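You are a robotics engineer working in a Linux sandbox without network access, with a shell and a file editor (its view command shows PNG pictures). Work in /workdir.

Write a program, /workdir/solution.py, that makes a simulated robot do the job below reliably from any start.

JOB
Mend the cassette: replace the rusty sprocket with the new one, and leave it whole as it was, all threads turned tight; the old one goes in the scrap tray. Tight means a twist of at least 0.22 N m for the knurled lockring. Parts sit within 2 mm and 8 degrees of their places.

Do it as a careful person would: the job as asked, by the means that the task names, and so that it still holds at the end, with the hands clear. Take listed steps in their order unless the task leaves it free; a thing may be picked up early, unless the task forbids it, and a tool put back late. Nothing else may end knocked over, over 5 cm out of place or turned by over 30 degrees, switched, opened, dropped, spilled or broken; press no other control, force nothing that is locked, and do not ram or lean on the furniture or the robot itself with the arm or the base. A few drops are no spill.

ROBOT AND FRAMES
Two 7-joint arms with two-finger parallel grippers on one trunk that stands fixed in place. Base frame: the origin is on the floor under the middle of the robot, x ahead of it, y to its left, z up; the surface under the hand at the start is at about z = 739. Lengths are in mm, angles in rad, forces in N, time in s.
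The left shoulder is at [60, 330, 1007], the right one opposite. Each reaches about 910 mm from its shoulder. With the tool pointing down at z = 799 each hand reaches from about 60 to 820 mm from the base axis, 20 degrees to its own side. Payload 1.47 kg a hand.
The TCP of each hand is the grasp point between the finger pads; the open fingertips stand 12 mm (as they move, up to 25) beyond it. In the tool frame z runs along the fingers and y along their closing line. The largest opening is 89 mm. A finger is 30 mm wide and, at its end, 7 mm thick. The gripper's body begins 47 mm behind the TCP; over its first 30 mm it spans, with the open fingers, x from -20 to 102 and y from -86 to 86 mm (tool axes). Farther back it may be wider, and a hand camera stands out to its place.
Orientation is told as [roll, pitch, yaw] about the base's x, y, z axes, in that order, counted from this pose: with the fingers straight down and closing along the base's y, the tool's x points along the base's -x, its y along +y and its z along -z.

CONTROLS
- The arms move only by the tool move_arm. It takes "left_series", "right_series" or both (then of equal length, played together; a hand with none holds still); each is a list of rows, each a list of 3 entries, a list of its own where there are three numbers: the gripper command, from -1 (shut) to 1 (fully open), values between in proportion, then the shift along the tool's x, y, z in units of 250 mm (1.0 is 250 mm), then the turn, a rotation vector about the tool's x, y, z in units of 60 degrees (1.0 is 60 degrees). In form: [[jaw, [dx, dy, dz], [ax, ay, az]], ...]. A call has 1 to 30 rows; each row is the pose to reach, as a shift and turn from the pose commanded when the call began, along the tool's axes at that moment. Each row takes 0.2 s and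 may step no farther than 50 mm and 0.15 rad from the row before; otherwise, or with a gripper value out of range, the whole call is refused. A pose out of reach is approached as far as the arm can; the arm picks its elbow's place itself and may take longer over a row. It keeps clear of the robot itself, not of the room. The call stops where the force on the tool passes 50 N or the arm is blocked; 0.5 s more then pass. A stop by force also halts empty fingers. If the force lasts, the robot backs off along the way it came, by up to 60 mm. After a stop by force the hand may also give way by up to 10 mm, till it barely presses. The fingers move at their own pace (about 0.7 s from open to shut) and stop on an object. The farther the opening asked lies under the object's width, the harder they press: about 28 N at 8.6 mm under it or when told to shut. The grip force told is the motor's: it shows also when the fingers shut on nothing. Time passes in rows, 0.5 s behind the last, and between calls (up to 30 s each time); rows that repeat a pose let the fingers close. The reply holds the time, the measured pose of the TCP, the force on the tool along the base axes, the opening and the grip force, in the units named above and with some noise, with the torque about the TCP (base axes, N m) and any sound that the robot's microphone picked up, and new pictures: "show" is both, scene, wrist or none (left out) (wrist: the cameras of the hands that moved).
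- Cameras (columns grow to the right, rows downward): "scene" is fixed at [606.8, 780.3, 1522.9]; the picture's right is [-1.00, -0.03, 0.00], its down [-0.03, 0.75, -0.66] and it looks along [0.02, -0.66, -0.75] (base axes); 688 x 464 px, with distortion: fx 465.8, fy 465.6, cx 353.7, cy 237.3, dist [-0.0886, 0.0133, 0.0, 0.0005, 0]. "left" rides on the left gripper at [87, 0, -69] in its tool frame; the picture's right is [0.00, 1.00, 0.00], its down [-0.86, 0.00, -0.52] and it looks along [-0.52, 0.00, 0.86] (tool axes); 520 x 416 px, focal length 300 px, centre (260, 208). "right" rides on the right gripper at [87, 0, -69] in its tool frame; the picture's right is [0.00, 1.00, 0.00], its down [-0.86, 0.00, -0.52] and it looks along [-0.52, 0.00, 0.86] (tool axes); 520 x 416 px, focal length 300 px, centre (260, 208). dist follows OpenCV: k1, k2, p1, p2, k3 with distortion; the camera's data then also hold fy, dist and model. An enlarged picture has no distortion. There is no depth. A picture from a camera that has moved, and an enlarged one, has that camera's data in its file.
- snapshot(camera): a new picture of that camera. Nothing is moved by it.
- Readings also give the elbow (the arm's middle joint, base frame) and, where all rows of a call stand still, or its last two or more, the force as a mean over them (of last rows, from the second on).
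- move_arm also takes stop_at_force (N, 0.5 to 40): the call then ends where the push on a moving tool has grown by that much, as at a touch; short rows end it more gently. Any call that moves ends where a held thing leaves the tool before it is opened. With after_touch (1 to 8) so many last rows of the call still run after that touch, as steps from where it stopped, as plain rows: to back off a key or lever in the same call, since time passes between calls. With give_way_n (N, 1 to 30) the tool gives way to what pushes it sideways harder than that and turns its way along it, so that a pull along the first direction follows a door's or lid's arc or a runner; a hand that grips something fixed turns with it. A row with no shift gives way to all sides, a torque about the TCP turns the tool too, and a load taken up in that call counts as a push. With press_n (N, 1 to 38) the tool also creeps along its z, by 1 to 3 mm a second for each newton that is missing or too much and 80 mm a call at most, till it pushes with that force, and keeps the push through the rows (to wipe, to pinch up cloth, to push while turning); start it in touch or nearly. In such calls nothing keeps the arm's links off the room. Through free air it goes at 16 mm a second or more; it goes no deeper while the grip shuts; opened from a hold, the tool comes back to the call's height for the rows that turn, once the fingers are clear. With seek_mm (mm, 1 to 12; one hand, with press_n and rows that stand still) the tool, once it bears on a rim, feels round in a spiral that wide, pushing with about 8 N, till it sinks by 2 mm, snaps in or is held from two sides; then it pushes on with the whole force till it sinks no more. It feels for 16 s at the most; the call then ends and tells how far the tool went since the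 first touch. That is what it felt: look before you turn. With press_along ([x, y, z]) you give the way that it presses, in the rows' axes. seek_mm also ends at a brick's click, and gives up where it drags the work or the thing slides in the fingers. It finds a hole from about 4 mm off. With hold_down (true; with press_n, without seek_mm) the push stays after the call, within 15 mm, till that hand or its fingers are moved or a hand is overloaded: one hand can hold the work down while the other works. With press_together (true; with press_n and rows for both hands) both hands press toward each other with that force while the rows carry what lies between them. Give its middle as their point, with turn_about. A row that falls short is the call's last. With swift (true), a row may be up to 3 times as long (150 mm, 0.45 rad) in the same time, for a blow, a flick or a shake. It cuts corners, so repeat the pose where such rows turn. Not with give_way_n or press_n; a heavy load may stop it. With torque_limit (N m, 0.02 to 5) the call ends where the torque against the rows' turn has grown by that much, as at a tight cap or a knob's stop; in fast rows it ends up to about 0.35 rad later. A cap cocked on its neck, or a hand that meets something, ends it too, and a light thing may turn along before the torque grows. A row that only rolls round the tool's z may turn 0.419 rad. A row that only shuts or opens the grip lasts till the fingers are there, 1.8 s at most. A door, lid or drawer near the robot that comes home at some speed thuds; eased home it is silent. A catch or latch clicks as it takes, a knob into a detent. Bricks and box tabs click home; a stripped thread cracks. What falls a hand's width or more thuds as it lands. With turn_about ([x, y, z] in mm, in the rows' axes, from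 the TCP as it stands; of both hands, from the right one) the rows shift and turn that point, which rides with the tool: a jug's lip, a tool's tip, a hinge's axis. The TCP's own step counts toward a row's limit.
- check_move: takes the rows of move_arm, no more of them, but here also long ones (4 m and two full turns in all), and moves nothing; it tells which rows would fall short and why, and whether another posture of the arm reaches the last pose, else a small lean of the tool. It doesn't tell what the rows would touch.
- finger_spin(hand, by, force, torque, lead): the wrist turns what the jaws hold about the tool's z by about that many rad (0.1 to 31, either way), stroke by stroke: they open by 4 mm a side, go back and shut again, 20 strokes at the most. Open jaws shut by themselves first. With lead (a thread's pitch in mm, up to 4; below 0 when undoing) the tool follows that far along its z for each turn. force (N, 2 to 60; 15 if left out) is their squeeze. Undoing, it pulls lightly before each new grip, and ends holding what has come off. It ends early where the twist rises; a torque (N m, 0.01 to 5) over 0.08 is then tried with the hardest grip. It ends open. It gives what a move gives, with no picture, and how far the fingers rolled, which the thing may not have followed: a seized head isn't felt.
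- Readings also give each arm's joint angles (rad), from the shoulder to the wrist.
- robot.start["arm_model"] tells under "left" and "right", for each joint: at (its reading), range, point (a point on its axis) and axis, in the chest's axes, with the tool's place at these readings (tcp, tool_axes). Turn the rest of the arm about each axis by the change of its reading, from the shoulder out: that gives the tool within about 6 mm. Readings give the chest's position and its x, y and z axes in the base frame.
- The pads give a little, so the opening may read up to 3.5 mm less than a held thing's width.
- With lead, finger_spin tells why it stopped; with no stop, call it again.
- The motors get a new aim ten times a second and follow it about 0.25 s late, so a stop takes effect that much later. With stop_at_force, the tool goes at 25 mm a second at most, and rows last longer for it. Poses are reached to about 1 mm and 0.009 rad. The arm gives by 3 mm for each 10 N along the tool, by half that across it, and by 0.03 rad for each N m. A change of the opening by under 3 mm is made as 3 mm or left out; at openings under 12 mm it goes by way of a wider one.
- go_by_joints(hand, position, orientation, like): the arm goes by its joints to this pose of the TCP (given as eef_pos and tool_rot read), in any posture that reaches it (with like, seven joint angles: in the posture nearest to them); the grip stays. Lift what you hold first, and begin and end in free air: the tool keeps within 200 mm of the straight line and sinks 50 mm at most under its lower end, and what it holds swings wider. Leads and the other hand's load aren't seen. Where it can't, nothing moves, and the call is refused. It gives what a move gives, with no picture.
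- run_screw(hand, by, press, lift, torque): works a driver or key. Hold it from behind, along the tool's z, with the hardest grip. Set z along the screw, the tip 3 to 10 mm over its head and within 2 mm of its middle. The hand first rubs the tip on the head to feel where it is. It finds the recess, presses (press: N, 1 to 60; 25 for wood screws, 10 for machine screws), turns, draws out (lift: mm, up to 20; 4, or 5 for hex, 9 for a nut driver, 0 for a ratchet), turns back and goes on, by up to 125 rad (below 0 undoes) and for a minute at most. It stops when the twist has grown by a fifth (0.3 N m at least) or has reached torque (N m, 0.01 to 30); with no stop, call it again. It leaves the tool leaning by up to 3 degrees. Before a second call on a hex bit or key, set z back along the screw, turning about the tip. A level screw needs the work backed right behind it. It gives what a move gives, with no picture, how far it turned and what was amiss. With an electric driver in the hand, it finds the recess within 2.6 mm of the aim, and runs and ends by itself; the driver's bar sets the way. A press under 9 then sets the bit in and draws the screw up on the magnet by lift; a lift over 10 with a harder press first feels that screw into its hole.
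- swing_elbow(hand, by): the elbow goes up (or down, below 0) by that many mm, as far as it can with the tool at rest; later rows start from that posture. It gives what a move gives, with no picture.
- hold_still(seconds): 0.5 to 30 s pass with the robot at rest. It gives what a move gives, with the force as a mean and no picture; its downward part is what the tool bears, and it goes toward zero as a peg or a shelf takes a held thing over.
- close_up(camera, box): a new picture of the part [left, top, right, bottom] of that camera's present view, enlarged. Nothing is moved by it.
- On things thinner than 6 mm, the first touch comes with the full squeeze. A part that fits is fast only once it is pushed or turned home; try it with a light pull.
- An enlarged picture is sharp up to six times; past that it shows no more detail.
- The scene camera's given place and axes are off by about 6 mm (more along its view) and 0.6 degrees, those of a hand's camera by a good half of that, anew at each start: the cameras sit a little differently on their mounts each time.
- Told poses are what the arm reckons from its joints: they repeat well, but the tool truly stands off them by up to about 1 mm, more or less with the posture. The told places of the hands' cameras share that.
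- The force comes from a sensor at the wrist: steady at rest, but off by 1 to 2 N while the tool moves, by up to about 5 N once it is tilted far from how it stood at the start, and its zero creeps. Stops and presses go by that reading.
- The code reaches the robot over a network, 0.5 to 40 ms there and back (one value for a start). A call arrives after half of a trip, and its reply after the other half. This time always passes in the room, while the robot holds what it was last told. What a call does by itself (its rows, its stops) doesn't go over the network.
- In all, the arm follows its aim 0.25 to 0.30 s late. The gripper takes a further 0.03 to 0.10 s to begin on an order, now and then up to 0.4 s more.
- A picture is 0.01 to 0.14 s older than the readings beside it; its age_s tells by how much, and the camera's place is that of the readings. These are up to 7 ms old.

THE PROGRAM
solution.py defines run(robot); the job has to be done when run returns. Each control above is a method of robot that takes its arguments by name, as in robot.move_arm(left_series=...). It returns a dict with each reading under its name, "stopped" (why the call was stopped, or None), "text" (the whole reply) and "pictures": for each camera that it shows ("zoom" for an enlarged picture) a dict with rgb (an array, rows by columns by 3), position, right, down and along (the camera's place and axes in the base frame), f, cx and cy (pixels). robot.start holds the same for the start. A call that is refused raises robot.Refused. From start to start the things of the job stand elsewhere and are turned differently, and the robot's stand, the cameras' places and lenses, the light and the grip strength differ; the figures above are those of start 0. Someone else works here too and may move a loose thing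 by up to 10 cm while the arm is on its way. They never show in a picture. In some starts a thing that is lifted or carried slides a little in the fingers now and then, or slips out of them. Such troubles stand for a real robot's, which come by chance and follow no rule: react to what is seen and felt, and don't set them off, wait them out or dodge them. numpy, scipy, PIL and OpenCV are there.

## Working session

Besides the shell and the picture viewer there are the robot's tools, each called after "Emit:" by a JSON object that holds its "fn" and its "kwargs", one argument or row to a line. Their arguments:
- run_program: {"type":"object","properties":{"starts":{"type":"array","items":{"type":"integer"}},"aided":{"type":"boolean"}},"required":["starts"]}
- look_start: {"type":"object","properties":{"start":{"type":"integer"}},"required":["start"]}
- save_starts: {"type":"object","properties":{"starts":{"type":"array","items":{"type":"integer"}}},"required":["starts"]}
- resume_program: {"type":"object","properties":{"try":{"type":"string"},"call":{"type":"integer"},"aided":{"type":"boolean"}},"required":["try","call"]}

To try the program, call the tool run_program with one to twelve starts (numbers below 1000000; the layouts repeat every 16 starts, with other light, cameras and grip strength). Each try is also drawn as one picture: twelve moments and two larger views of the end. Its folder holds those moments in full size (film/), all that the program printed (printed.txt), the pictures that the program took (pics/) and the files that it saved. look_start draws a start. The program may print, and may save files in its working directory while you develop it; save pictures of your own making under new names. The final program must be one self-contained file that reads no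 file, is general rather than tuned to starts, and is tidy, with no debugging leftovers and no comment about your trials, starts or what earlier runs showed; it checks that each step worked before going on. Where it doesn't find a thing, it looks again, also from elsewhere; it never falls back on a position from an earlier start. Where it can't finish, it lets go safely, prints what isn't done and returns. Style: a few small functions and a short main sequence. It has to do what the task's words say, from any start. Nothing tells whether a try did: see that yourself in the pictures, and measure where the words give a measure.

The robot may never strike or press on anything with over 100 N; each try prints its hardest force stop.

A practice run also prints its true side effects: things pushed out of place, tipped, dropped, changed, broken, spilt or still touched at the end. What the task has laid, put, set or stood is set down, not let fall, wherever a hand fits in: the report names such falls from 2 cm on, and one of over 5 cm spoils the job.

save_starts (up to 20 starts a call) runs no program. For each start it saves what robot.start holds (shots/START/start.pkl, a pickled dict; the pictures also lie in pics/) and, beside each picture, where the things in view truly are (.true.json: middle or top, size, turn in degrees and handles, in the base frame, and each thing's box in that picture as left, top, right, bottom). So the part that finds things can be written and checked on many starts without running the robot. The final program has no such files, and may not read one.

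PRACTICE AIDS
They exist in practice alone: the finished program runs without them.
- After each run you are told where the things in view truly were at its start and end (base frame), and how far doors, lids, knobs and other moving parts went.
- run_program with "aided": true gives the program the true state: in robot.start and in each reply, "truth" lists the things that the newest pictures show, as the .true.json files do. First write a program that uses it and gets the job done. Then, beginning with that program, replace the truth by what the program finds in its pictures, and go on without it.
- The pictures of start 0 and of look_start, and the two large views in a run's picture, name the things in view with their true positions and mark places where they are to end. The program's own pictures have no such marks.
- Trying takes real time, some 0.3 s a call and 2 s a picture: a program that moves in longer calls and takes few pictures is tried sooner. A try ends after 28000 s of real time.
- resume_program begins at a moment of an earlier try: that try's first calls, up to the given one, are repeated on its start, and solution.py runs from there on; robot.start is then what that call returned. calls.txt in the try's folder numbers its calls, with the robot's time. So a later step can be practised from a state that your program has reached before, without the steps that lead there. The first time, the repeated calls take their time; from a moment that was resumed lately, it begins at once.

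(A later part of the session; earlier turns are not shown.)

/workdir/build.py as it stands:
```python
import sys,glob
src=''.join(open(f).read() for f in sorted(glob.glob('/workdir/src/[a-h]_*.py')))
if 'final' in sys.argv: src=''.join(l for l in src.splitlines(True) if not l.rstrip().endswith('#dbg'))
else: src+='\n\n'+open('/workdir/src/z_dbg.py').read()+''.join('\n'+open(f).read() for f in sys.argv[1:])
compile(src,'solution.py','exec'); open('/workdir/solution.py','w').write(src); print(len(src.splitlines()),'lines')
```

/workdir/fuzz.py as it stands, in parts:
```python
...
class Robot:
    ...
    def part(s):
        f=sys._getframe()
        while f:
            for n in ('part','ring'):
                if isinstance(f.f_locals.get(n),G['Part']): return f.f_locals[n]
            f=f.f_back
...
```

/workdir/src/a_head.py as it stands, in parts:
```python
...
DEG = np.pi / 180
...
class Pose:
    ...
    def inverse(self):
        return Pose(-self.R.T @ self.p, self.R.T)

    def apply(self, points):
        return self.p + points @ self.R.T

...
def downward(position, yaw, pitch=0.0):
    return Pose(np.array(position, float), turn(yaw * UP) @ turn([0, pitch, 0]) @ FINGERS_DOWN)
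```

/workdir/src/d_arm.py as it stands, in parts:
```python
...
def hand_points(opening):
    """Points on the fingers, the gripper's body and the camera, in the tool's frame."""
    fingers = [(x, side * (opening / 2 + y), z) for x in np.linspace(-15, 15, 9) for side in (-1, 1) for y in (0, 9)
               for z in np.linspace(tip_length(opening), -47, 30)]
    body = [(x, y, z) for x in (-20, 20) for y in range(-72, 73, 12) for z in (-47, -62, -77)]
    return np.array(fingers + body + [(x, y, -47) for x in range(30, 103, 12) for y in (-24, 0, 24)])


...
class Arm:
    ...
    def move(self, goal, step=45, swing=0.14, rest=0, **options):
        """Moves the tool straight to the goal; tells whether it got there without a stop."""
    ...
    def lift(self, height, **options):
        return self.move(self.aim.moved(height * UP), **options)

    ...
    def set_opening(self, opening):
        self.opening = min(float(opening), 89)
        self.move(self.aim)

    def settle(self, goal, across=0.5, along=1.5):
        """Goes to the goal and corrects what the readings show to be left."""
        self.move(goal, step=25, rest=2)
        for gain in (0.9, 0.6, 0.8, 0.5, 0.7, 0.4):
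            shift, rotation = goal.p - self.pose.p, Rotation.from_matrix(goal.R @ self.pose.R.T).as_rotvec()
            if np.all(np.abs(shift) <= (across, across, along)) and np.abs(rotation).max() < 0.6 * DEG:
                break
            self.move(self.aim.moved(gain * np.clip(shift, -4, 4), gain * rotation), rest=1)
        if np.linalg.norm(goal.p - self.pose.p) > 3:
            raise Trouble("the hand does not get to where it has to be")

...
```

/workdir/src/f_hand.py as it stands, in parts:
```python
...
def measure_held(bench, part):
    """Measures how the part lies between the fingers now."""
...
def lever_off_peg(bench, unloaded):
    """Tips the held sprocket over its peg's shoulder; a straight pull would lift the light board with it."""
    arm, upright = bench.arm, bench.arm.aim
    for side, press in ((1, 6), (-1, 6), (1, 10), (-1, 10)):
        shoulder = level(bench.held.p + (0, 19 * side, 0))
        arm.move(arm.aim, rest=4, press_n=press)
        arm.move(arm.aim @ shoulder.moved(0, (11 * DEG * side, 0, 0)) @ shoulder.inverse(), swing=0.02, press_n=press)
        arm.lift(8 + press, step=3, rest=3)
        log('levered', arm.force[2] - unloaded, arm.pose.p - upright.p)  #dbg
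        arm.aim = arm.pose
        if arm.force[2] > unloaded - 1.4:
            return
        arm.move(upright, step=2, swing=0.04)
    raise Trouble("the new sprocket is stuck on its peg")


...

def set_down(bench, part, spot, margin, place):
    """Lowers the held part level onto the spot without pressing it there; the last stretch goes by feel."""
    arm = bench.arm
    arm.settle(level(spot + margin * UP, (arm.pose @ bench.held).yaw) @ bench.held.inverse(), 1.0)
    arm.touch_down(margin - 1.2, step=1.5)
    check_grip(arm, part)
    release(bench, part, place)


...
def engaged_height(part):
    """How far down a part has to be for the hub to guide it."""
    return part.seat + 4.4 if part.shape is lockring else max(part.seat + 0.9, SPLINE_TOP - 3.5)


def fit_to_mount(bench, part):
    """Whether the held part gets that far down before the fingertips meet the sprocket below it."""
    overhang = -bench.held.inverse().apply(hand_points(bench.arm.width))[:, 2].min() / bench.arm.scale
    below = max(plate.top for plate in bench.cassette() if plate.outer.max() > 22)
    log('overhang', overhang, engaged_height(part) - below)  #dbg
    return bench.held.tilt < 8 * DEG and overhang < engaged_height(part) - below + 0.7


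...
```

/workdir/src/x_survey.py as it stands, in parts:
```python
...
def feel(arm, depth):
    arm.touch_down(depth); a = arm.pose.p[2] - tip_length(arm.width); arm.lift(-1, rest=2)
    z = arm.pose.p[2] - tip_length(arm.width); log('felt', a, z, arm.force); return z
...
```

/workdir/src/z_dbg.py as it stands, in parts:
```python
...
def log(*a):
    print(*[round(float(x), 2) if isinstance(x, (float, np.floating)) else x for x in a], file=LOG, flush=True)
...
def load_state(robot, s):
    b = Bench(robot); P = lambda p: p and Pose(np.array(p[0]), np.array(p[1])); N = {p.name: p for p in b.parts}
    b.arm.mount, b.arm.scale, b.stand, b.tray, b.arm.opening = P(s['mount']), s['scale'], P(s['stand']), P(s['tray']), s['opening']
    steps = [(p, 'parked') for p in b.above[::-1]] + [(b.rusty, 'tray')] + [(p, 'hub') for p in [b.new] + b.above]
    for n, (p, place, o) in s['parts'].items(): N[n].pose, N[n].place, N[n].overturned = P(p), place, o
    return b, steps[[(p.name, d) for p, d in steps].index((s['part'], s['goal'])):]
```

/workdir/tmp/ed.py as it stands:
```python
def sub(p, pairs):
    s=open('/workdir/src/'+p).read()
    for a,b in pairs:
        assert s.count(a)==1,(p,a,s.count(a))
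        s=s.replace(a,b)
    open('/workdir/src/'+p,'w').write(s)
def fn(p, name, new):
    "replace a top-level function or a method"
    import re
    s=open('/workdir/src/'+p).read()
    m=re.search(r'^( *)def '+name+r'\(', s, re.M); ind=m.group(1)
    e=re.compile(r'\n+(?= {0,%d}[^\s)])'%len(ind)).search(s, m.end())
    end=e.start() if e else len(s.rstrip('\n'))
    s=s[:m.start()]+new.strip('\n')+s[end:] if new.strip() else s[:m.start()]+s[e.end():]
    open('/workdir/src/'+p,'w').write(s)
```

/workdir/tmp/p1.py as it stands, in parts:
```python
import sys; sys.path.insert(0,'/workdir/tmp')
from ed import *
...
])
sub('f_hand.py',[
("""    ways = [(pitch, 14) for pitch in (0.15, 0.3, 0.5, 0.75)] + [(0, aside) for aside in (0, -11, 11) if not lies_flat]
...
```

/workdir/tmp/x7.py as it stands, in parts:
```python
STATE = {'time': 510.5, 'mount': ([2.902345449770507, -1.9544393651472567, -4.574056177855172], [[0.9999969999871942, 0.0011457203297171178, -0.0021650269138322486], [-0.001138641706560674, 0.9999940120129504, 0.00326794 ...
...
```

Emit:
{"fn": "run_program", "kwargs": {
  "starts": [132,133,134,135,136,137,138,139,140,141,142,143]
}}

```text
start 132: the program ran to its end; ended at 867 s after 585 calls; force stops 0; side effects: none; picture: runs/039_start132/film.png
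truly, at the start (base frame, mm): riveted sprocket cluster middle [635.0, 166.0, 798.0], turned -81.0 degrees; sixteen tooth sprocket middle [635.0, 166.0, 806.0], turned -81.0 degrees; new sprocket middle [537.0, 495.0, 749.0], turned -31.0 degrees; spacer ring middle [635.0, 166.0, 813.0], turned -81.0 degrees; thirteen tooth sprocket middle [635.0, 166.0, 815.0], turned -81.0 degrees; spacer ring middle [635.0, 166.0, 818.0], turned -81.0 degrees; twelve tooth sprocket middle [635.0, 166.0, 820.0], turned -81.0 degrees; knurled lockring middle [635.0, 166.0, 823.0], turned 91.0 degrees; rusty sprocket middle [635.0, 166.0, 810.0], turned -81.0 degrees; scrap top [628.0, -45.0, 736.0], turned -60.0 degrees; scrap tray middle [628.0, -45.0, 748.0], turned -60.0 degrees; sprocket board middle [600.0, 409.0, 741.0], turned -81.0 degrees; cassette stand middle [635.0, 166.0, 778.0], turned -81.0 degrees; club jersey middle [826.0, -299.0, 767.0], its own corners (two of the hem, then the upper outer ends) [[745.0, -308.0, 734.0], [817.0, -277.0, 733.0], [858.0, -394.0, 733.0], [754.0, -237.0, 735.0]], the middle of its top edge [925.0, -336.0, 733.0], 17% lying open; cassette leaflet middle [864.0, 253.0, 865.0], turned -87.0 degrees
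truly, at the end (base frame, mm): riveted sprocket cluster middle [635.0, 166.0, 798.0], turned -81.0 degrees; sixteen tooth sprocket middle [635.0, 166.0, 806.0], turned -81.0 degrees; new sprocket middle [635.0, 166.0, 810.0], turned -81.0 degrees; spacer ring middle [635.0, 166.0, 813.0], turned -89.0 degrees; thirteen tooth sprocket middle [634.0, 166.0, 815.0], turned -81.0 degrees; spacer ring middle [634.0, 166.0, 817.0], turned -44.0 degrees; twelve tooth sprocket middle [635.0, 166.0, 820.0], turned -82.0 degrees; knurled lockring middle [635.0, 166.0, 822.0], turned -36.0 degrees; rusty sprocket middle [627.0, -45.0, 737.0], turned -101.0 degrees; scrap top [628.0, -46.0, 736.0], turned -60.0 degrees; cassette stand middle [635.0, 166.0, 778.0], turned -81.0 degrees; sprocket board middle [598.0, 407.0, 741.0], turned -81.0 degrees; cassette leaflet middle [867.0, 253.0, 865.0], turned -86.0 degrees; scrap tray middle [628.0, -46.0, 748.0], turned -60.0 degrees
Mishap with the lockring: the part slipped out of the fingers.
Mishap with the rusty sprocket: the part slipped out of the fingers.
Mishap with the 13 tooth sprocket: the hand does not get to where it has to be.
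Mishap with the upper spacer: the part slipped out of the fingers.
Mishap with the upper spacer: the fingers do not get round the upper spacer.
The cassette is mended and tight.

start 133: the program ran to its end; ended at 580 s after 412 calls; force stops 0; side effects: none; picture: runs/039_start133/film.png
truly, at the start (base frame, mm): riveted sprocket cluster middle [681.0, 86.0, 811.0], turned -82.0 degrees; sixteen tooth sprocket middle [681.0, 86.0, 820.0], turned -82.0 degrees; new sprocket middle [594.0, 415.0, 761.0], turned -32.0 degrees; thirteen tooth sprocket middle [681.0, 86.0, 829.0], turned -82.0 degrees; twelve tooth sprocket middle [681.0, 86.0, 834.0], turned -82.0 degrees; knurled lockring middle [681.0, 86.0, 838.0], turned -114.0 degrees; rusty sprocket middle [681.0, 86.0, 824.0], turned -82.0 degrees; scrap top [749.0, -67.0, 746.0], turned -79.0 degrees; sprocket board middle [652.0, 329.0, 753.0], turned -82.0 degrees; cassette stand middle [681.0, 86.0, 790.0], turned -82.0 degrees; scrap tray middle [749.0, -67.0, 757.0], turned -79.0 degrees
truly, at the end (base frame, mm): riveted sprocket cluster middle [681.0, 86.0, 811.0], turned -82.0 degrees; sixteen tooth sprocket middle [681.0, 86.0, 820.0], turned -82.0 degrees; new sprocket middle [681.0, 86.0, 825.0], turned -82.0 degrees; thirteen tooth sprocket middle [681.0, 86.0, 829.0], turned -81.0 degrees; twelve tooth sprocket middle [681.0, 86.0, 834.0], turned -83.0 degrees; knurled lockring middle [681.0, 86.0, 837.0], turned -116.0 degrees; rusty sprocket middle [748.0, -66.0, 747.0], turned -30.0 degrees; scrap top [749.0, -67.0, 746.0], turned -79.0 degrees; cassette stand middle [681.0, 86.0, 790.0], turned -82.0 degrees; sprocket board middle [652.0, 329.0, 753.0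], turned -82.0 degrees; scrap tray middle [749.0, -67.0, 757.0], turned -79.0 degrees; cassette leaflet middle [956.0, 160.0, 875.0], turned -78.0 degrees
The cassette is mended and tight.

start 134: the program ran to its end; ended at 595 s after 413 calls; force stops 0; side effects: none; picture: runs/039_start134/film.png
truly, at the start (base frame, mm): riveted sprocket cluster middle [646.0, 105.0, 802.0], turned -83.0 degrees; sixteen tooth sprocket middle [646.0, 105.0, 810.0], turned -83.0 degrees; new sprocket middle [563.0, 425.0, 756.0], turned -33.0 degrees; thirteen tooth sprocket middle [646.0, 105.0, 820.0], turned -83.0 degrees; spacer ring middle [646.0, 105.0, 822.0], turned -83.0 degrees; twelve tooth sprocket middle [646.0, 105.0, 824.0], turned -83.0 degrees; knurled lockring middle [646.0, 105.0, 827.0], turned -83.0 degrees; rusty sprocket middle [646.0, 105.0, 815.0], turned -83.0 degrees; scrap top [654.0, -80.0, 741.0], turned -109.0 degrees; scrap tray middle [654.0, -80.0, 752.0], turned -109.0 degrees; cassette stand middle [646.0, 105.0, 782.0], turned -83.0 degrees; sprocket board middle [620.0, 349.0, 747.0], turned -83.0 degrees
truly, at the end (base frame, mm): riveted sprocket cluster middle [646.0, 105.0, 802.0], turned -83.0 degrees; sixteen tooth sprocket middle [646.0, 105.0, 810.0], turned -83.0 degrees; new sprocket middle [646.0, 105.0, 815.0], turned -83.0 degrees; thirteen tooth sprocket middle [646.0, 105.0, 820.0], turned -82.0 degrees; twelve tooth sprocket middle [646.0, 105.0, 824.0], turned -84.0 degrees; knurled lockring middle [646.0, 105.0, 827.0], turned 53.0 degrees; rusty sprocket middle [654.0, -80.0, 742.0], turned -35.0 degrees; scrap top [654.0, -80.0, 741.0], turned -109.0 degrees; cassette stand middle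 [646.0, 105.0, 782.0], turned -83.0 degrees; sprocket board middle [621.0, 349.0, 747.0], turned -83.0 degrees; scrap tray middle [654.0, -80.0, 752.0], turned -109.0 degrees; cassette leaflet middle [879.0, 153.0, 870.0], turned -86.0 degrees
The cassette is mended and tight.

start 135: the program ran to its end; ended at 616 s after 420 calls; force stops 0; side effects: none; picture: runs/039_start135/film.png
truly, at the start (base frame, mm): riveted sprocket cluster middle [713.0, 83.0, 815.0], turned -96.0 degrees; sixteen tooth sprocket middle [713.0, 83.0, 823.0], turned -96.0 degrees; new sprocket middle [710.0, 422.0, 763.0], turned -46.0 degrees; thirteen tooth sprocket middle [713.0, 83.0, 833.0], turned -96.0 degrees; twelve tooth sprocket middle [713.0, 83.0, 838.0], turned -96.0 degrees; knurled lockring middle [713.0, 83.0, 841.0], turned -176.0 degrees; rusty sprocket middle [713.0, 83.0, 828.0], turned -96.0 degrees; scrap top [670.0, -91.0, 749.0], turned -115.0 degrees; cassette stand middle [713.0, 83.0, 793.0], turned -96.0 degrees; scrap tray middle [670.0, -91.0, 759.0], turned -115.0 degrees
truly, at the end (base frame, mm): riveted sprocket cluster middle [713.0, 83.0, 815.0], turned -96.0 degrees; sixteen tooth sprocket middle [713.0, 83.0, 823.0], turned -96.0 degrees; new sprocket middle [713.0, 83.0, 828.0], turned -96.0 degrees; thirteen tooth sprocket middle [713.0, 83.0, 833.0], turned -96.0 degrees; twelve tooth sprocket middle [713.0, 83.0, 838.0], turned -98.0 degrees; knurled lockring middle [713.0, 83.0, 841.0], turned -37.0 degrees; rusty sprocket middle [671.0, -90.0, 750.0], turned -35.0 degrees; cassette stand middle [713.0, 83.0, 793.0], turned -96.0 degrees; scrap tray middle [670.0, -91.0, 759.0], turned -115.0 degrees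; sprocket board middle [746.0, 326.0, 755.0], turned -96.0 degrees; cassette leaflet middle [929.0, 101.0, 878.0], turned -97.0 degrees
Mishap with the lockring: the lockring is not squarely in the fingers.
The cassette is mended and tight.

start 136: the program ran to its end; ended at 585 s after 400 calls; force stops 0; side effects: none; picture: runs/039_start136/film.png
truly, at the start (base frame, mm): riveted sprocket cluster middle [709.0, 121.0, 798.0], turned -78.0 degrees; sixteen tooth sprocket middle [709.0, 121.0, 806.0], turned -78.0 degrees; new sprocket middle [604.0, 437.0, 750.0], turned -28.0 degrees; thirteen tooth sprocket middle [709.0, 121.0, 816.0], turned -78.0 degrees; twelve tooth sprocket middle [709.0, 121.0, 820.0], turned -78.0 degrees; knurled lockring middle [709.0, 121.0, 824.0], turned -125.0 degrees; rusty sprocket middle [709.0, 121.0, 811.0], turned -78.0 degrees; scrap top [754.0, -95.0, 735.0], turned -49.0 degrees; cassette stand middle [709.0, 121.0, 777.0], turned -78.0 degrees; sprocket board middle [664.0, 362.0, 742.0], turned -78.0 degrees
truly, at the end (base frame, mm): riveted sprocket cluster middle [709.0, 121.0, 798.0], turned -78.0 degrees; sixteen tooth sprocket middle [709.0, 121.0, 806.0], turned -78.0 degrees; new sprocket middle [709.0, 121.0, 811.0], turned -78.0 degrees; thirteen tooth sprocket middle [709.0, 121.0, 815.0], turned -78.0 degrees; twelve tooth sprocket middle [709.0, 121.0, 820.0], turned -79.0 degrees; knurled lockring middle [709.0, 121.0, 823.0], turned -20.0 degrees; rusty sprocket middle [755.0, -97.0, 736.0], turned -9.0 degrees; scrap top [754.0, -95.0, 735.0], turned -49.0 degrees; cassette stand middle [709.0, 121.0, 777.0], turned -78.0 degrees; sprocket board middle [664.0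, 362.0, 742.0], turned -78.0 degrees; scrap tray middle [754.0, -95.0, 745.0], turned -49.0 degrees; cassette leaflet middle [995.0, 149.0, 864.0], turned -84.0 degrees
The cassette is mended and tight.

start 137: the program ran to its end; ended at 663 s after 466 calls; force stops 0; side effects: none; picture: runs/039_start137/film.png
truly, at the start (base frame, mm): riveted sprocket cluster middle [590.0, 284.0, 803.0], turned -81.0 degrees; sixteen tooth sprocket middle [590.0, 284.0, 812.0], turned -81.0 degrees; new sprocket middle [496.0, 610.0, 752.0], turned -31.0 degrees; thirteen tooth sprocket middle [590.0, 284.0, 822.0], turned -81.0 degrees; spacer ring middle [590.0, 284.0, 824.0], turned -81.0 degrees; twelve tooth sprocket middle [590.0, 284.0, 826.0], turned -81.0 degrees; knurled lockring middle [590.0, 284.0, 830.0], turned -122.0 degrees; rusty sprocket middle [590.0, 284.0, 817.0], turned -81.0 degrees; scrap top [614.0, 36.0, 739.0], turned -52.0 degrees; sprocket board middle [556.0, 527.0, 745.0], turned -81.0 degrees; cassette stand middle [590.0, 284.0, 782.0], turned -81.0 degrees; scrap tray middle [614.0, 36.0, 750.0], turned -52.0 degrees; cassette leaflet middle [830.0, 368.0, 868.0], turned -89.0 degrees
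truly, at the end (base frame, mm): riveted sprocket cluster middle [590.0, 284.0, 803.0], turned -81.0 degrees; sixteen tooth sprocket middle [590.0, 285.0, 812.0], turned -81.0 degrees; new sprocket middle [590.0, 285.0, 817.0], turned -81.0 degrees; thirteen tooth sprocket middle [590.0, 285.0, 821.0], turned -81.0 degrees; twelve tooth sprocket middle [590.0, 284.0, 826.0], turned -82.0 degrees; knurled lockring middle [590.0, 284.0, 829.0], turned -28.0 degrees; rusty sprocket middle [614.0, 38.0, 740.0], turned -27.0 degrees; scrap top [614.0, 36.0, 739.0], turned -52.0 degrees; cassette stand middle [590.0, 284.0, 782.0], turned -81.0 degrees; sprocket board middle [557.0, 527.0, 745.0], turned -81.0 degrees; cassette leaflet middle [830.0, 368.0, 868.0], turned -89.0 degrees; scrap tray middle [614.0, 36.0, 750.0], turned -52.0 degrees
Mishap with the upper spacer: the upper spacer is stuck.
The cassette is mended and tight.

start 138: the program ran to its end; ended at 586 s after 410 calls; force stops 0; side effects: none; picture: runs/039_start138/film.png
truly, at the start (base frame, mm): riveted sprocket cluster middle [629.0, 133.0, 812.0], turned -85.0 degrees; sixteen tooth sprocket middle [629.0, 133.0, 820.0], turned -85.0 degrees; new sprocket middle [558.0, 462.0, 762.0], turned -35.0 degrees; thirteen tooth sprocket middle [629.0, 133.0, 830.0], turned -85.0 degrees; twelve tooth sprocket middle [629.0, 133.0, 835.0], turned -85.0 degrees; knurled lockring middle [629.0, 133.0, 838.0], turned -142.0 degrees; rusty sprocket middle [629.0, 133.0, 825.0], turned -85.0 degrees; scrap top [644.0, -59.0, 748.0], turned -62.0 degrees; scrap tray middle [644.0, -59.0, 758.0], turned -62.0 degrees; cassette stand middle [629.0, 133.0, 791.0], turned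 -85.0 degrees; sprocket board middle [611.0, 378.0, 754.0], turned -85.0 degrees
truly, at the end (base frame, mm): riveted sprocket cluster middle [629.0, 133.0, 812.0], turned -85.0 degrees; sixteen tooth sprocket middle [629.0, 133.0, 820.0], turned -85.0 degrees; new sprocket middle [629.0, 133.0, 825.0], turned -85.0 degrees; thirteen tooth sprocket middle [629.0, 133.0, 830.0], turned -85.0 degrees; twelve tooth sprocket middle [629.0, 133.0, 835.0], turned -84.0 degrees; knurled lockring middle [629.0, 133.0, 837.0], turned 71.0 degrees; rusty sprocket middle [642.0, -61.0, 748.0], turned -34.0 degrees; scrap top [644.0, -59.0, 748.0], turned -62.0 degrees; cassette stand middle [629.0, 133.0, 791.0], turned -85.0 degrees; sprocket board middle [611.0, 378.0, 754.0], turned -85.0 degrees; scrap tray middle [644.0, -59.0, 758.0], turned -62.0 degrees; cassette leaflet middle [897.0, 112.0, 876.0], turned -90.0 degrees
The cassette is mended and tight.

start 139: the program ran to its end; ended at 680 s after 457 calls; force stops 0; side effects: none; picture: runs/039_start139/film.png
truly, at the start (base frame, mm): riveted sprocket cluster middle [721.0, 91.0, 796.0], turned -94.0 degrees; sixteen tooth sprocket middle [721.0, 91.0, 804.0], turned -94.0 degrees; new sprocket middle [705.0, 427.0, 749.0], turned -44.0 degrees; thirteen tooth sprocket middle [721.0, 91.0, 813.0], turned -94.0 degrees; spacer ring middle [721.0, 91.0, 816.0], turned -94.0 degrees; twelve tooth sprocket middle [721.0, 91.0, 818.0], turned -94.0 degrees; knurled lockring middle [721.0, 91.0, 821.0], turned 19.0 degrees; rusty sprocket middle [721.0, 91.0, 809.0], turned -94.0 degrees; scrap top [700.0, -80.0, 735.0], turned -96.0 degrees; sprocket board middle [742.0, 335.0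, 741.0], turned -94.0 degrees; cassette stand middle [721.0, 91.0, 776.0], turned -94.0 degrees
truly, at the end (base frame, mm): riveted sprocket cluster middle [721.0, 91.0, 796.0], turned -94.0 degrees; sixteen tooth sprocket middle [721.0, 91.0, 804.0], turned -94.0 degrees; new sprocket middle [721.0, 91.0, 809.0], turned -94.0 degrees; thirteen tooth sprocket middle [721.0, 91.0, 813.0], turned -93.0 degrees; spacer ring middle [721.0, 91.0, 816.0], turned -90.0 degrees; twelve tooth sprocket middle [721.0, 91.0, 818.0], turned -95.0 degrees; knurled lockring middle [721.0, 91.0, 821.0], turned -58.0 degrees; rusty sprocket middle [699.0, -81.0, 736.0], turned -33.0 degrees; scrap top [701.0, -80.0, 735.0], turned -96.0 degrees; cassette stand middle [721.0, 91.0, 776.0], turned -94.0 degrees; sprocket board middle [742.0, 335.0, 741.0], turned -94.0 degrees; scrap tray middle [701.0, -80.0, 745.0], turned -96.0 degrees; cassette leaflet middle [962.0, 47.0, 864.0], turned -87.0 degrees
Mishap with the lower spacer: the part slipped out of the fingers.
The cassette is mended and tight.

start 140: the program ran to its end; ended at 608 s after 415 calls; force stops 0; side effects: none; picture: runs/039_start140/film.png
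truly, at the start (base frame, mm): riveted sprocket cluster middle [689.0, 109.0, 796.0], turned -84.0 degrees; sixteen tooth sprocket middle [689.0, 109.0, 804.0], turned -84.0 degrees; new sprocket middle [610.0, 440.0, 750.0], turned -34.0 degrees; thirteen tooth sprocket middle [689.0, 109.0, 813.0], turned -84.0 degrees; twelve tooth sprocket middle [689.0, 109.0, 818.0], turned -84.0 degrees; knurled lockring middle [689.0, 109.0, 820.0], turned -84.0 degrees; rusty sprocket middle [689.0, 109.0, 808.0], turned -84.0 degrees; scrap top [678.0, -76.0, 736.0], turned -76.0 degrees; sprocket board middle [666.0, 353.0, 742.0], turned -84.0 degrees; cassette stand middle [689.0, 109.0, 776.0], turned -84.0 degrees
truly, at the end (base frame, mm): riveted sprocket cluster middle [689.0, 109.0, 796.0], turned -84.0 degrees; sixteen tooth sprocket middle [689.0, 109.0, 804.0], turned -84.0 degrees; new sprocket middle [688.0, 109.0, 808.0], turned -84.0 degrees; thirteen tooth sprocket middle [688.0, 109.0, 813.0], turned -84.0 degrees; twelve tooth sprocket middle [689.0, 109.0, 818.0], turned -85.0 degrees; knurled lockring middle [689.0, 109.0, 820.0], turned -106.0 degrees; rusty sprocket middle [678.0, -77.0, 737.0], turned -34.0 degrees; cassette stand middle [689.0, 109.0, 776.0], turned -84.0 degrees; sprocket board middle [666.0, 353.0, 742.0], turned -84.0 degrees; scrap tray middle [678.0, -76.0, 747.0], turned -76.0 degrees; cassette leaflet middle [938.0, 108.0, 864.0], turned -90.0 degrees
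The cassette is mended and tight.

start 141: the program ran to its end; ended at 669 s after 451 calls; force stops 0; side effects: none; picture: runs/039_start141/film.png
truly, at the start (base frame, mm): riveted sprocket cluster middle [664.0, 94.0, 816.0], turned -81.0 degrees; sixteen tooth sprocket middle [664.0, 94.0, 824.0], turned -81.0 degrees; new sprocket middle [566.0, 422.0, 768.0], turned -31.0 degrees; thirteen tooth sprocket middle [664.0, 94.0, 834.0], turned -81.0 degrees; twelve tooth sprocket middle [664.0, 94.0, 839.0], turned -81.0 degrees; knurled lockring middle [664.0, 94.0, 842.0], turned -120.0 degrees; rusty sprocket middle [664.0, 94.0, 829.0], turned -81.0 degrees; scrap top [717.0, -98.0, 753.0], turned -91.0 degrees; sprocket board middle [628.0, 336.0, 760.0], turned -81.0 degrees; cassette stand middle [664.0, 94.0, 796.0], turned -81.0 degrees
truly, at the end (base frame, mm): riveted sprocket cluster middle [664.0, 94.0, 816.0], turned -81.0 degrees; sixteen tooth sprocket middle [664.0, 94.0, 824.0], turned -80.0 degrees; new sprocket middle [664.0, 94.0, 829.0], turned -80.0 degrees; thirteen tooth sprocket middle [664.0, 94.0, 834.0], turned -81.0 degrees; twelve tooth sprocket middle [664.0, 94.0, 838.0], turned -82.0 degrees; knurled lockring middle [664.0, 94.0, 841.0], turned -10.0 degrees; rusty sprocket middle [718.0, -99.0, 754.0], turned -34.0 degrees; scrap top [717.0, -98.0, 753.0], turned -91.0 degrees; cassette stand middle [664.0, 94.0, 796.0], turned -81.0 degrees; sprocket board middle [612.0, 334.0, 760.0], turned -77.0 degrees; scrap tray middle [717.0, -98.0, 765.0], turned -91.0 degrees; cassette leaflet middle [919.0, 147.0, 882.0], turned -78.0 degrees
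Mishap with the new sprocket: the part slipped out of the fingers.
The cassette is mended and tight.

start 142: the program ran to its end; ended at 638 s after 441 calls; force stops 0; side effects: none; picture: runs/039_start142/film.png
truly, at the start (base frame, mm): riveted sprocket cluster middle [586.0, 100.0, 808.0], turned -87.0 degrees; sixteen tooth sprocket middle [586.0, 100.0, 816.0], turned -87.0 degrees; new sprocket middle [530.0, 431.0, 760.0], turned -37.0 degrees; thirteen tooth sprocket middle [586.0, 100.0, 825.0], turned -87.0 degrees; twelve tooth sprocket middle [586.0, 100.0, 829.0], turned -87.0 degrees; knurled lockring middle [586.0, 100.0, 832.0], turned -87.0 degrees; rusty sprocket middle [586.0, 100.0, 820.0], turned -87.0 degrees; scrap top [558.0, -123.0, 747.0], turned -98.0 degrees; scrap tray middle [558.0, -123.0, 759.0], turned -98.0 degrees; cassette stand middle [586.0, 100.0, 788.0], turned -87.0 degrees; sprocket board middle [578.0, 344.0, 752.0], turned -87.0 degrees
truly, at the end (base frame, mm): riveted sprocket cluster middle [586.0, 100.0, 808.0], turned -87.0 degrees; sixteen tooth sprocket middle [586.0, 100.0, 816.0], turned -87.0 degrees; new sprocket middle [586.0, 100.0, 820.0], turned -87.0 degrees; thirteen tooth sprocket middle [586.0, 100.0, 825.0], turned -86.0 degrees; twelve tooth sprocket middle [586.0, 100.0, 829.0], turned -88.0 degrees; knurled lockring middle [586.0, 100.0, 832.0], turned -172.0 degrees; rusty sprocket middle [559.0, -123.0, 748.0], turned -42.0 degrees; scrap top [558.0, -123.0, 747.0], turned -98.0 degrees; cassette stand middle [586.0, 100.0, 788.0], turned -87.0 degrees; sprocket board middle [578.0, 344.0, 752.0], turned -87.0 degrees; scrap tray middle [558.0, -123.0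, 759.0], turned -98.0 degrees; cassette leaflet middle [864.0, 132.0, 876.0], turned -91.0 degrees
The cassette is mended and tight.

start 143: the program ran to its end; ended at 587 s after 405 calls; force stops 0; side effects: none; picture: runs/039_start143/film.png
truly, at the start (base frame, mm): riveted sprocket cluster middle [645.0, 159.0, 814.0], turned -77.0 degrees; sixteen tooth sprocket middle [645.0, 159.0, 822.0], turned -77.0 degrees; new sprocket middle [528.0, 472.0, 766.0], turned -27.0 degrees; thirteen tooth sprocket middle [645.0, 159.0, 832.0], turned -77.0 degrees; spacer ring middle [645.0, 159.0, 834.0], turned -77.0 degrees; twelve tooth sprocket middle [645.0, 159.0, 837.0], turned -77.0 degrees; knurled lockring middle [645.0, 159.0, 840.0], turned 95.0 degrees; rusty sprocket middle [645.0, 159.0, 827.0], turned -77.0 degrees; scrap top [720.0, -75.0, 752.0], turned -62.0 degrees; sprocket board middle [593.0, 399.0, 758.0], turned -77.0 degrees; scrap tray middle [720.0, -75.0, 764.0], turned -62.0 degrees; cassette stand middle [645.0, 159.0, 794.0], turned -77.0 degrees
truly, at the end (base frame, mm): riveted sprocket cluster middle [645.0, 159.0, 814.0], turned -77.0 degrees; sixteen tooth sprocket middle [645.0, 159.0, 822.0], turned -77.0 degrees; new sprocket middle [645.0, 159.0, 827.0], turned -77.0 degrees; thirteen tooth sprocket middle [645.0, 159.0, 832.0], turned -76.0 degrees; twelve tooth sprocket middle [645.0, 159.0, 837.0], turned -78.0 degrees; knurled lockring middle [645.0, 159.0, 839.0], turned 122.0 degrees; rusty sprocket middle [721.0, -76.0, 753.0], turned -10.0 degrees; scrap top [720.0, -75.0, 752.0], turned -62.0 degrees; cassette stand middle [645.0, 159.0, 794.0], turned -77.0 degrees; sprocket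 board middle [594.0, 399.0, 758.0], turned -77.0 degrees; cassette leaflet middle [905.0, 180.0, 881.0], turned -65.0 degrees; scrap tray middle [720.0, -75.0, 764.0], turned -62.0 degrees
The cassette is mended and tight.
```

```bash
cd /workdir; for d in runs/039_*; do echo ${d:14} $(grep '^proud' $d/log.txt | awk '{print $NF}' | tr '\n' ' ') "| ring" $(grep '^ring' $d/log.txt | awk '{print $(NF-1)"/"$NF}' | tr '\n' ' ') "|" $(grep '^tight' $d/log.txt); done; S='s/Tz=[^ ]* \[[^]]*\]//'; echo; grep -B16 -A1 'MISHAP 13' runs/039_start132/log.txt | sed "$S" | cut -c1-150; echo; grep -B14 -A1 'MISHAP' runs/039_start135/log.txt | sed "$S" | cut -c1-150; echo; grep -B10 -A1 'MISHAP' runs/039_start137/log.txt | sed "$S" | cut -c1-150
```

```text
132 -0.01 0.24 0.09 -0.07 | ring 0.59/0.26 0.56/0.26 0.45/0.21 | tight 2 4 0.34 0.02
133 0.1 0.02 0.14 -0.31 | ring 0.58/0.25 0.45/0.24 | tight 3 6 0.33 -0.01
134 0.14 0.27 -0.05 0.1 | ring 0.58/0.28 0.45/0.23 | tight 3 1 0.34 0.05
135 -0.12 -0.15 -0.21 -0.1 | ring 0.6/0.28 0.5/0.29 | tight 2 1 0.33 0.0
136 0.16 -0.09 0.06 -0.09 | ring 0.59/0.28 0.44/0.21 | tight 2 2 0.32 -0.03
137 0.04 0.04 -0.24 -0.34 | ring 0.58/0.27 0.46/0.25 | tight 3 4 0.36 -0.02
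138 -0.11 -0.07 -0.1 -0.27 | ring 0.6/0.25 0.47/0.24 | tight 3 4 0.32 -0.01
139 0.08 -0.01 -0.02 -0.28 | ring 0.63/0.26 0.48/0.24 | tight 3 0 0.32 -0.01
140 0.36 0.13 0.03 0.17 | ring 0.65/0.26 0.5/0.21 | tight 3 3 0.35 0.0
141 0.18 0.08 0.11 -0.13 | ring 0.55/0.26 0.45/0.23 | tight 3 6 0.37 0.01
142 -0.08 -0.04 -0.25 -0.13 | ring 0.6/0.26 0.49/0.23 | tight 3 2 0.36 0.02
143 0.01 0.13 0.12 -0.33 | ring 0.6/0.28 0.42/0.22 | tight 3 2 0.33 -0.01

held 13 tooth sprocket 0.68 [ 0.05 -0.12 13.82] [ 2.26  0.2  -3.3 ] [  2.19 -12.09   1.21]
overhang 14.86 6.34
      t=503.2 [471.9 170.9 870.5] yaw=90.3 w=52.5 [ 0.5 -0.2 -0.6]   
      t=504.6 [472.7 171.5 798.1] yaw=90.4 w=52.5 [ 0.1 -0.2 -0.5]   
   picture 51
sight upper spacer 0.95 [473.79 142.01 732.13] [-0.07  0.    0.18] -89.76 0.31 -0.16 False [0.95]
      t=505.8 [472.7 141.1 800.7] yaw=90.1 w=52.5 [ 0.1 -0.3 -0.6]   
   picture 52
held 13 tooth sprocket 0.73 [-0.31  0.07 14.04] [-0.35  0.19  0.22] [-0.06  0.04 -0.05]
      t=507.3 [476.4 144.8 759.3] yaw=89.4 w=52.5 [0.  0.1 4.1]   
      t=508.2 [476.3 144.8 759.2] yaw=89.1 w=52.5 [-3.4  1.9 15.8]   
      t=509.2 [476.1 144.7 759. ] yaw=89.1 w=52.5 [-4.2  1.9 19.1]   
      t=510.1 [476.3 144.9 759.2] yaw=89.0 w=52.5 [-5.6  4.1 25.9]   
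      t=511.0 [476.2 144.8 759.1] yaw=89.1 w=52.5 [-8.   4.6 29.9]   
      t=512.0 [476.6 144.8 759. ] yaw=89.2 w=52.8 [-7.6  4.4 34.5]   
      t=512.9 [477.9 144.6 758.2] yaw=89.5 w=54.3 [-5.2  3.7 35.6]   
MISHAP 13 tooth sprocket the hand does not get to where it has to be
STATE 12 13 tooth sprocket astray -> hub t=512.9

STATE 12 lockring parked -> hub t=463.2
      t=464.5 [712.5  82.9 890.5] yaw=83.2 w=88.8 [ 0.  -0.4  0.1]   
      t=465.9 [552.3  58.1 890.4] yaw=95.7 w=88.8 [ 0.3 -0.4  0.3]   
      t=467.2 [552.9  58.1 813.6] yaw=95.9 w=88.8 [-0.1 -0.6  0.4]   
   picture 51
sight lockring 0.68 [552.7   57.18 746.13] [ 0.03 -0.01 -0.07] -16.45 0.18 -0.25 False [0.68 0.33]
      t=468.8 [552.7  57.9 787.1] yaw=95.9 w=46.0 [ 0.1 -0.2  0.3]   
      t=469.8 [552.   56.9 788.4] yaw=95.9 w=46.0 [-0.2 -0.4  0.8]   
      t=470.8 [553.1  57.6 788.1] yaw=95.9 w=46.0 [-0.4 -0.5  0.4]   
      t=472.7 [553.   57.6 774.7] yaw=95.9 w=46.0 [-0.3 -0.2  0.2]  {'stop_at_force': 3} 
      t=473.9 [551.9  57.9 773.8] yaw=95.9 w=46.0 [ 0.2 -0.6  0.3]   
      t=474.9 [553.1  57.3 774.9] yaw=95.9 w=46.0 [-0.3 -0.6 -0.1]   
depth [0.35 0.23 0.11]
      t=476.0 [553.3  57.5 775.1] yaw=95.9 w=0.0 [-0.2 -0.1  0.8]   
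MISHAP lockring the lockring is not squarely in the fingers
STATE 13 lockring parked -> hub t=476.0

   picture 28
stand 0.6 0.61 [589.6  284.11 734.89] -81.62
      t=257.9 [588.7 284.  853.3] yaw=98.6 w=45.9 [-0.2 -0.3  0.1]   
      t=258.8 [589.8 284.2 852.4] yaw=98.3 w=45.9 [-0.3 -0.1  0.2]   
      t=261.3 [590.1 284.  845.7] yaw=98.3 w=45.9 [-0.2  0.   1. ]  {'stop_at_force': 3} stopped in row 10 : F
      t=262.2 [590.1 284.  845.7] yaw=98.3 w=45.9 [-0.3  0.   0.9]   
depth [ 0.18  0.48 -0.75]
      t=263.5 [589.9 283.7 846.5] yaw=98.2 w=40.1 [-1.8 -1.1  3.3]   
grasped upper spacer 40.45 [-0.45  0.19 24.08] [-1.8 -1.1  3.3]
      t=265.0 [591.5 284.7 857.2] yaw=98.3 w=0.0 [ 0.7 -0.2  3.1]  {'stop_at_force': 10} stopped in row 5 : F
MISHAP upper spacer the upper spacer is stuck
STATE 4 upper spacer hub -> parked t=265.0
```

```bash
cd /workdir && S='s/Tz=[^ ]* \[[^]]*\]//'; for r in 039_start141 031_start125; do awk '/STATE 7 /,/STATE 9 /' runs/$r/log.txt | sed "$S" | cut -c1-170 | grep -A7 '^grasped' | head -20; echo; done; for d in runs/028_* runs/031_* runs/039_*; do echo ${d:5} $(grep '^levered' $d/log.txt | cut -c8-); done
```

```text
grasped new sprocket 59.05 [-0.72  0.2  16.45] [-0.2  0.3 -0.3]
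      t=327.3 [566.8 421.4 783.7] yaw=104.5 w=57.2 [-3.3 -0.2  5.6]  {'press_n': 6} 
      t=329.9 [563.  420.6 786.7] yaw=104.3 w=57.2 [-4.2  0.4  8.6]  {'press_n': 6} 
      t=332.0 [563.1 420.3 796.9] yaw=104.2 w=57.2 [-0.1 -0.2 -3.2]   
levered -2.9 [-4.26 -1.57 14.08]
      t=334.1 [567.9 422.4 784. ] yaw=104.2 w=57.2 [ 0.   0.4 -0.7]   
      t=335.6 [568.1 422.5 783.1] yaw=104.1 w=57.2 [-2.  1.  4.]  {'press_n': 6} 
      t=338.8 [576.8 424.6 791.3] yaw=104.2 w=35.2 [ 4.5  1.5 14.5]  {'press_n': 6} 
--
grasped new sprocket 59.05 [-0.1   0.52 17.05] [ 0.   0.4 -0.2]
      t=368.4 [548.  415.9 785.4] yaw=107.1 w=57.2 [-3.1 -0.1  5.9]  {'press_n': 6} 
      t=370.9 [544.4 414.9 786.7] yaw=107.1 w=57.2 [-3.1 -0.3  8.2]  {'press_n': 6} 
      t=373.0 [544.  414.9 796.2] yaw=107.1 w=57.2 [-0.3  0.4 -3.7]   
levered -3.5 [-2.89 -0.89 10.7 ]
      t=374.7 [547.3 415.5 787.1] yaw=107.2 w=57.2 [ 0.5  0.  -0.5]   
      t=376.3 [547.4 416.  784.4] yaw=107.2 w=57.2 [-1.3  1.2  3.5]  {'press_n': 6} 
      t=378.8 [551.8 417.  785.9] yaw=107.2 w=57.2 [-2.1  0.8  4.2]  {'press_n': 6} 

grasped new sprocket 58.73 [-0.12 -0.36 17.05] [-0.4  0.3  2.7]
      t=338.0 [566.2 422.5 785.3] yaw=104.1 w=57.1 [-2.4 -0.3  6.6]  {'press_n': 6} 
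      t=340.5 [561.9 421.7 787.7] yaw=104.1 w=57.1 [-0.5 -1.3  7.3]  {'press_n': 6} 
      t=342.6 [562.3 421.6 796.8] yaw=104.0 w=57.1 [ 0.5 -0.9 -2.6]   
levered -2.9 [-4.47 -1.36 13.22]
      t=344.8 [566.8 423.1 785.6] yaw=104.1 w=57.1 [-1.   0.4  0.9]   
      t=346.3 [566.9 423.1 783.8] yaw=104.1 w=57.1 [-3.5  0.2  7.1]  {'press_n': 6} 
      t=348.8 [572.4 423.6 786.6] yaw=103.9 w=56.8 [-1.6  1.3  6.9]  {'press_n': 6} 
--
grasped new sprocket 58.73 [ 0.49  0.28 16.04] [ 0.1 -0.2  0. ]
      t=376.9 [540.3 413.6 785.3] yaw=108.5 w=57.1 [-3.1 -0.7  6.2]  {'press_n': 6} 
      t=379.4 [536.9 412.6 787.4] yaw=108.5 w=57.1 [-2.3  0.   8.6]  {'press_n': 6} 
      t=381.6 [537.3 412.5 797.6] yaw=108.9 w=57.1 [ 0.3 -1.  -2.6]   
levered -2.4 [-2.83 -0.59 11.92]
      t=383.5 [540.4 412.7 786.8] yaw=108.6 w=57.1 [ 1.  0. -1.]   
      t=385.0 [540.5 412.5 785.3] yaw=108.7 w=57.1 [-2.2 -0.4  4.1]  {'press_n': 6} 
      t=387.6 [544.8 414.  787.3] yaw=108.6 w=57.1 [-1.   0.4  4.3]  {'press_n': 6} 

028_start101 -0.5 [-2.81 -0.16 13.48]
028_start105 -0.2 [-3. -0.93 15.09]
028_start110 -0.2 [-4.05 -2.41 13.68]
028_start112 0.2 [-3.85 -0.73 12.22]
028_start113 -0.2 [-4.9 -0.31 11.25]
028_start114 -0.6 [-2.81 -1.23 12.42]
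028_start115 -0.3 [-3.96 -1.08 12.03]
028_start116 -2.7 [-3.8 -0.19 11.47] -0.4 [ 3.1 0.71 10.27]
028_start117 -0.5 [-2.83 -0.95 13.18]
028_start118 -0.4 [-1.89 -0.04 12.06]
028_start119 -0.3 [-2.94 -2.44 12.82]
028_start120 -0.7 [-4.65 -1.75 13.88]
031_start121 -0.5 [-4.4 -0.99 13.57]
031_start122 -0.1 [-3.18 -0.3 14.29]
031_start123 -0.2 [-2.86 -1.81 12.62]
031_start124 -2.5 [-3.84 -0.28 11.96] -0.4 [ 3.86 0.72 11.86]
031_start125 -2.9 [-4.47 -1.36 13.22] -2.4 [-2.83 -0.59 11.92] -0.4 [ 2.67 1.31 12.22]
031_start126 -0.3 [-2.18 -1.58 14.28]
031_start127 0.0 [-4.96 -2.24 14.92]
031_start128 -0.5 [-3.49 -1.04 11.01]
031_start129 -0.2 [-2.97 -1.43 12.28]
031_start130 -0.3 [-2.6 -0.84 12. ]
031_start131 -0.3 [-3.39 -0.57 13.09]
031_start9 -0.6 [-3.4 -1.23 12.37]
039_start132 -2.4 [-2.48 0.06 14.44] -0.2 [ 3.52 0.06 13.54]
039_start133 0.1 [-1.02 -0.56 13.91]
039_start134 -0.3 [-5.46 -1.19 10.85]
039_start135 -0.2 [-3.8 -1.07 12.12]
039_start136 -0.3 [-3.81 -1.3 14.13]
039_start137 -0.1 [-2.5 -0.95 15.28]
039_start138 -0.7 [-4.83 -0.41 14.54]
039_start139 -0.2 [-3.25 -1.28 13.93]
039_start140 -2.4 [-4.38 -1.11 12.18] -0.1 [ 3.22 0.59 11.28]
039_start141 -2.9 [-4.26 -1.57 14.08] -3.5 [-2.89 -0.89 10.7 ] -0.5 [ 4.11 0.41 11.9 ]
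039_start142 0.0 [-3.18 -2.25 13.74]
039_start143 -0.4 [-1.55 -1.47 13.36]
```

```bash
cd /workdir && S='s/Tz=[^ ]* \[[^]]*\]//'; for r in 039_start141 031_start125; do grep -B2 -A12 'MISHAP new' runs/$r/log.txt | sed "$S" | cut -c1-210; echo; done; grep -n ' 32[3-7]\.' runs/039_start141/calls.txt
```

```text
      t=338.8 [576.8 424.6 791.3] yaw=104.2 w=35.2 [ 4.5  1.5 14.5]  {'press_n': 6} 
      t=339.5 [579.9 425.3 795.1] yaw=103.9 w=0.0 [0.2 0.7 3.5]   stopped in row 1 : the held thing left the tool
MISHAP new sprocket the part slipped out of the fingers
STATE 8 new sprocket peg -> hub t=339.5
      t=342.4 [579.8 425.2 794. ] yaw=104.1 w=7.5 [0.8 0.6 1.5]   
      t=344.0 [586.8 427.7 838.1] yaw=104.1 w=8.0 [-0.2  0.3 -0.5]   
      t=345.3 [586.1 426.9 891. ] yaw=104.1 w=8.0 [ 0.   0.2 -0.4]   
      t=346.6 [577.5 425.2 825.7] yaw=112.5 w=88.5 [-0.1  0.1 -0.3]   
   picture 36
sight new sprocket 0.16 [550.38 422.53 758.08] [-26.09  -2.57   0.12] -14.79 1.82 0.06 False [0.16 0.15]
sight new sprocket 0.57 [546.96 415.73 768.1 ] [-29.51  -9.37  10.13] -2.26 0.6 0.05 True [0.57 0.33]
   mark [0.01 1.1 ] 13
      t=358.7 [547.3 416.  836.1] yaw=107.0 w=88.5 [-0.1  0.1 -0.2]   
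   picture 37
sight new sprocket 0.71 [547.42 415.79 768.45] [0.46 0.06 0.35] -27.99 0.57 0.05 False [0.71 0.62]

      t=348.8 [572.4 423.6 786.6] yaw=103.9 w=56.8 [-1.6  1.3  6.9]  {'press_n': 6} 
      t=350.6 [570.7 423.8 795.7] yaw=103.9 w=0.0 [-0.4  0.9  1.2]   stopped in row 5 : the held thing left the tool
MISHAP new sprocket the part slipped out of the fingers
STATE 8 new sprocket peg -> hub t=350.6
      t=353.6 [571.1 423.9 795.7] yaw=103.9 w=10.1 [-0.3  0.8 -0.4]   
      t=355.1 [579.3 426.9 839.8] yaw=103.9 w=10.1 [-0.2  0.8 -0.6]   
      t=356.4 [578.8 426.1 892.9] yaw=103.9 w=10.1 [-0.4  1.  -0.5]   
      t=357.8 [569.2 423.2 827.1] yaw=112.7 w=88.8 [ 0.   0.2 -0.1]   
   picture 36
sight new sprocket 0.16 [541.87 417.94 756.9 ] [-26.58  -5.24  -2.2 ] -9.4 2.04 0.12 False [0.14 0.16]
sight new sprocket 0.47 [539.11 414.35 767.15] [-29.34  -8.84   8.05] -0.85 3.72 0.11 True [0.34 0.47]
   mark [0.01 1.08] 13
      t=369.2 [539.4 414.4 835.4] yaw=108.5 w=88.8 [ 0.1 -0.2 -0.2]   
   picture 37
sight new sprocket 0.72 [540.13 413.09 769.26] [ 1.01 -1.26  2.11] -26.34 1.37 0.11 False [0.72 0.61]

219:219 323.4 s move_arm
220:220 324.4 s move_arm
221:221 325.8 s move_arm
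222:222 327.3 s move_arm
```

```bash
cd /workdir && rm -rf src_bak5 && cp -r src src_bak5 && python3 - <<'E'
import sys; sys.path.insert(0,'/workdir/tmp')
from ed import *
sub('d_arm.py',[("""            if np.all(np.abs(shift) <= (across, across, along)) and np.abs(rotation).max() < 0.6 * DEG:
                break
""","""            there = np.all(np.abs(shift) <= (across, across, along)) and np.abs(rotation).max() < 0.6 * DEG
            if there or np.linalg.norm(self.force) > 12:
                break
""")])
sub('f_hand.py',[("""        arm.move(upright, step=2, swing=0.04)
""","""        arm.move(upright, step=2, swing=0.04, rest=2)
        arm.set_opening(arm.width + 7)
        arm.set_opening(0)
"""),
('''def set_down(bench, part, spot, margin, place):
    """Lowers the held part level onto the spot without pressing it there; the last stretch goes by feel."""
    arm = bench.arm
''','''def overhang(bench):
    """How far the fingertips reach below the held part."""
    return -bench.held.inverse().apply(hand_points(bench.arm.width))[:, 2].min()


def set_down(bench, part, spot, margin, place):
    """Lowers the held part level onto the spot without pressing it there; the last stretch goes by feel."""
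    arm, margin = bench.arm, max(margin, overhang(bench) + 3)
'''),
("""    overhang = -bench.held.inverse().apply(hand_points(bench.arm.width))[:, 2].min() / bench.arm.scale
""",""),
("log('overhang', overhang, ","log('overhang', overhang(bench), "),
("overhang < engaged_height(part) - below + 0.7","overhang(bench) / bench.arm.scale < engaged_height(part) - below + 0.7"),
])
E
echo "STATE = $(cat runs/039_start141/state7.txt)" > tmp/x7.py
cat >> tmp/x7.py <<'F'
def run(robot):
    b, steps = load_state(robot, STATE); arm = b.arm; arm.opening = 0
    b.held = arm.pose.inverse() @ b.new.pose
    lever_off_peg(b, -0.3); arm.lift(20); arm.move(downward(arm.pose.p, arm.pose.yaw)); measure_held(b, b.new); print(fit_to_mount(b, b.new))
    raise SystemExit('harness')
F
python3 build.py tmp/x7.py
```

```text
1302 lines
```

Emit:
{"fn": "resume_program", "kwargs": {
  "try": "039_start141",
  "call": 221
}}

```text
start 141: the program crashed; ended at 345 s after 11 calls; force stops 0; side effects: none; picture: runs/040_start141/film.png
truly, at the start (base frame, mm): riveted sprocket cluster middle [664.0, 94.0, 816.0], turned -81.0 degrees; sixteen tooth sprocket middle [664.0, 94.0, 824.0], turned -81.0 degrees; new sprocket middle [566.0, 422.0, 768.0], turned -31.0 degrees; thirteen tooth sprocket middle [664.0, 94.0, 834.0], turned -81.0 degrees; twelve tooth sprocket middle [664.0, 94.0, 839.0], turned -81.0 degrees; knurled lockring middle [664.0, 94.0, 842.0], turned -120.0 degrees; rusty sprocket middle [664.0, 94.0, 829.0], turned -81.0 degrees; scrap top [717.0, -98.0, 753.0], turned -91.0 degrees; sprocket board middle [628.0, 336.0, 760.0], turned -81.0 degrees; cassette stand middle [664.0, 94.0, 796.0], turned -81.0 degrees
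truly, at the end (base frame, mm): riveted sprocket cluster middle [664.0, 94.0, 816.0], turned -81.0 degrees; sixteen tooth sprocket middle [664.0, 94.0, 824.0], turned -81.0 degrees; spacer ring middle [664.0, 94.0, 827.0], turned -81.0 degrees; new sprocket middle [544.0, 414.0, 769.0], turned -27.0 degrees; spacer ring middle [450.0, -2.0, 751.0], turned -90.0 degrees; thirteen tooth sprocket middle [543.0, -14.0, 753.0], turned -90.0 degrees; twelve tooth sprocket middle [504.0, 72.0, 760.0], turned -90.0 degrees; knurled lockring middle [504.0, 68.0, 754.0], turned -176.0 degrees; rusty sprocket middle [718.0, -99.0, 754.0], turned -34.0 degrees; scrap top [717.0, -98.0, 753.0], turned -91.0 degrees; sprocket board middle [613.0, 333.0, 760.0], turned -76.0 degrees; red towel middle [580.0, 637.0, 765.0], its own corners [[626.0, 586.0, 750.0], [667.0, 670.0, 750.0], [486.0, 650.0, 750.0], [532.0, 495.0, 750.0]], 35% lying open; cassette stand middle [664.0, 94.0, 796.0], turned -81.0 degrees; cassette leaflet middle [919.0, 147.0, 882.0], turned -78.0 degrees
Traceback (most recent call last):
  File "solution.py", line 1301, in run
    lever_off_peg(b, -0.3); arm.lift(20); arm.move(downward(arm.pose.p, arm.pose.yaw)); measure_held(b, b.new); print(fit_to_mount(b, b.new))
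    ~~~~~~~~~~~~~^^^^^^^^^
  File "solution.py", line 930, in lever_off_peg
    arm.lift(8 + press, step=3, rest=3)
    ~~~~~~~~^^^^^^^^^^^^^^^^^^^^^^^^^^^
  File "solution.py", line 454, in lift
    return self.move(self.aim.moved(height * UP), **options)
           ~~~~~~~~~^^^^^^^^^^^^^^^^^^^^^^^^^^^^^^^^^^^^^^^^
  File "solution.py", line 434, in move
    arrived = self.follow([(way.p * share, rotation * share) for share in shares], **options)
  File "solution.py", line 422, in follow
    raise Trouble("the part slipped out of the fingers")
<run_path>.Trouble: the part slipped out of the fingers
```

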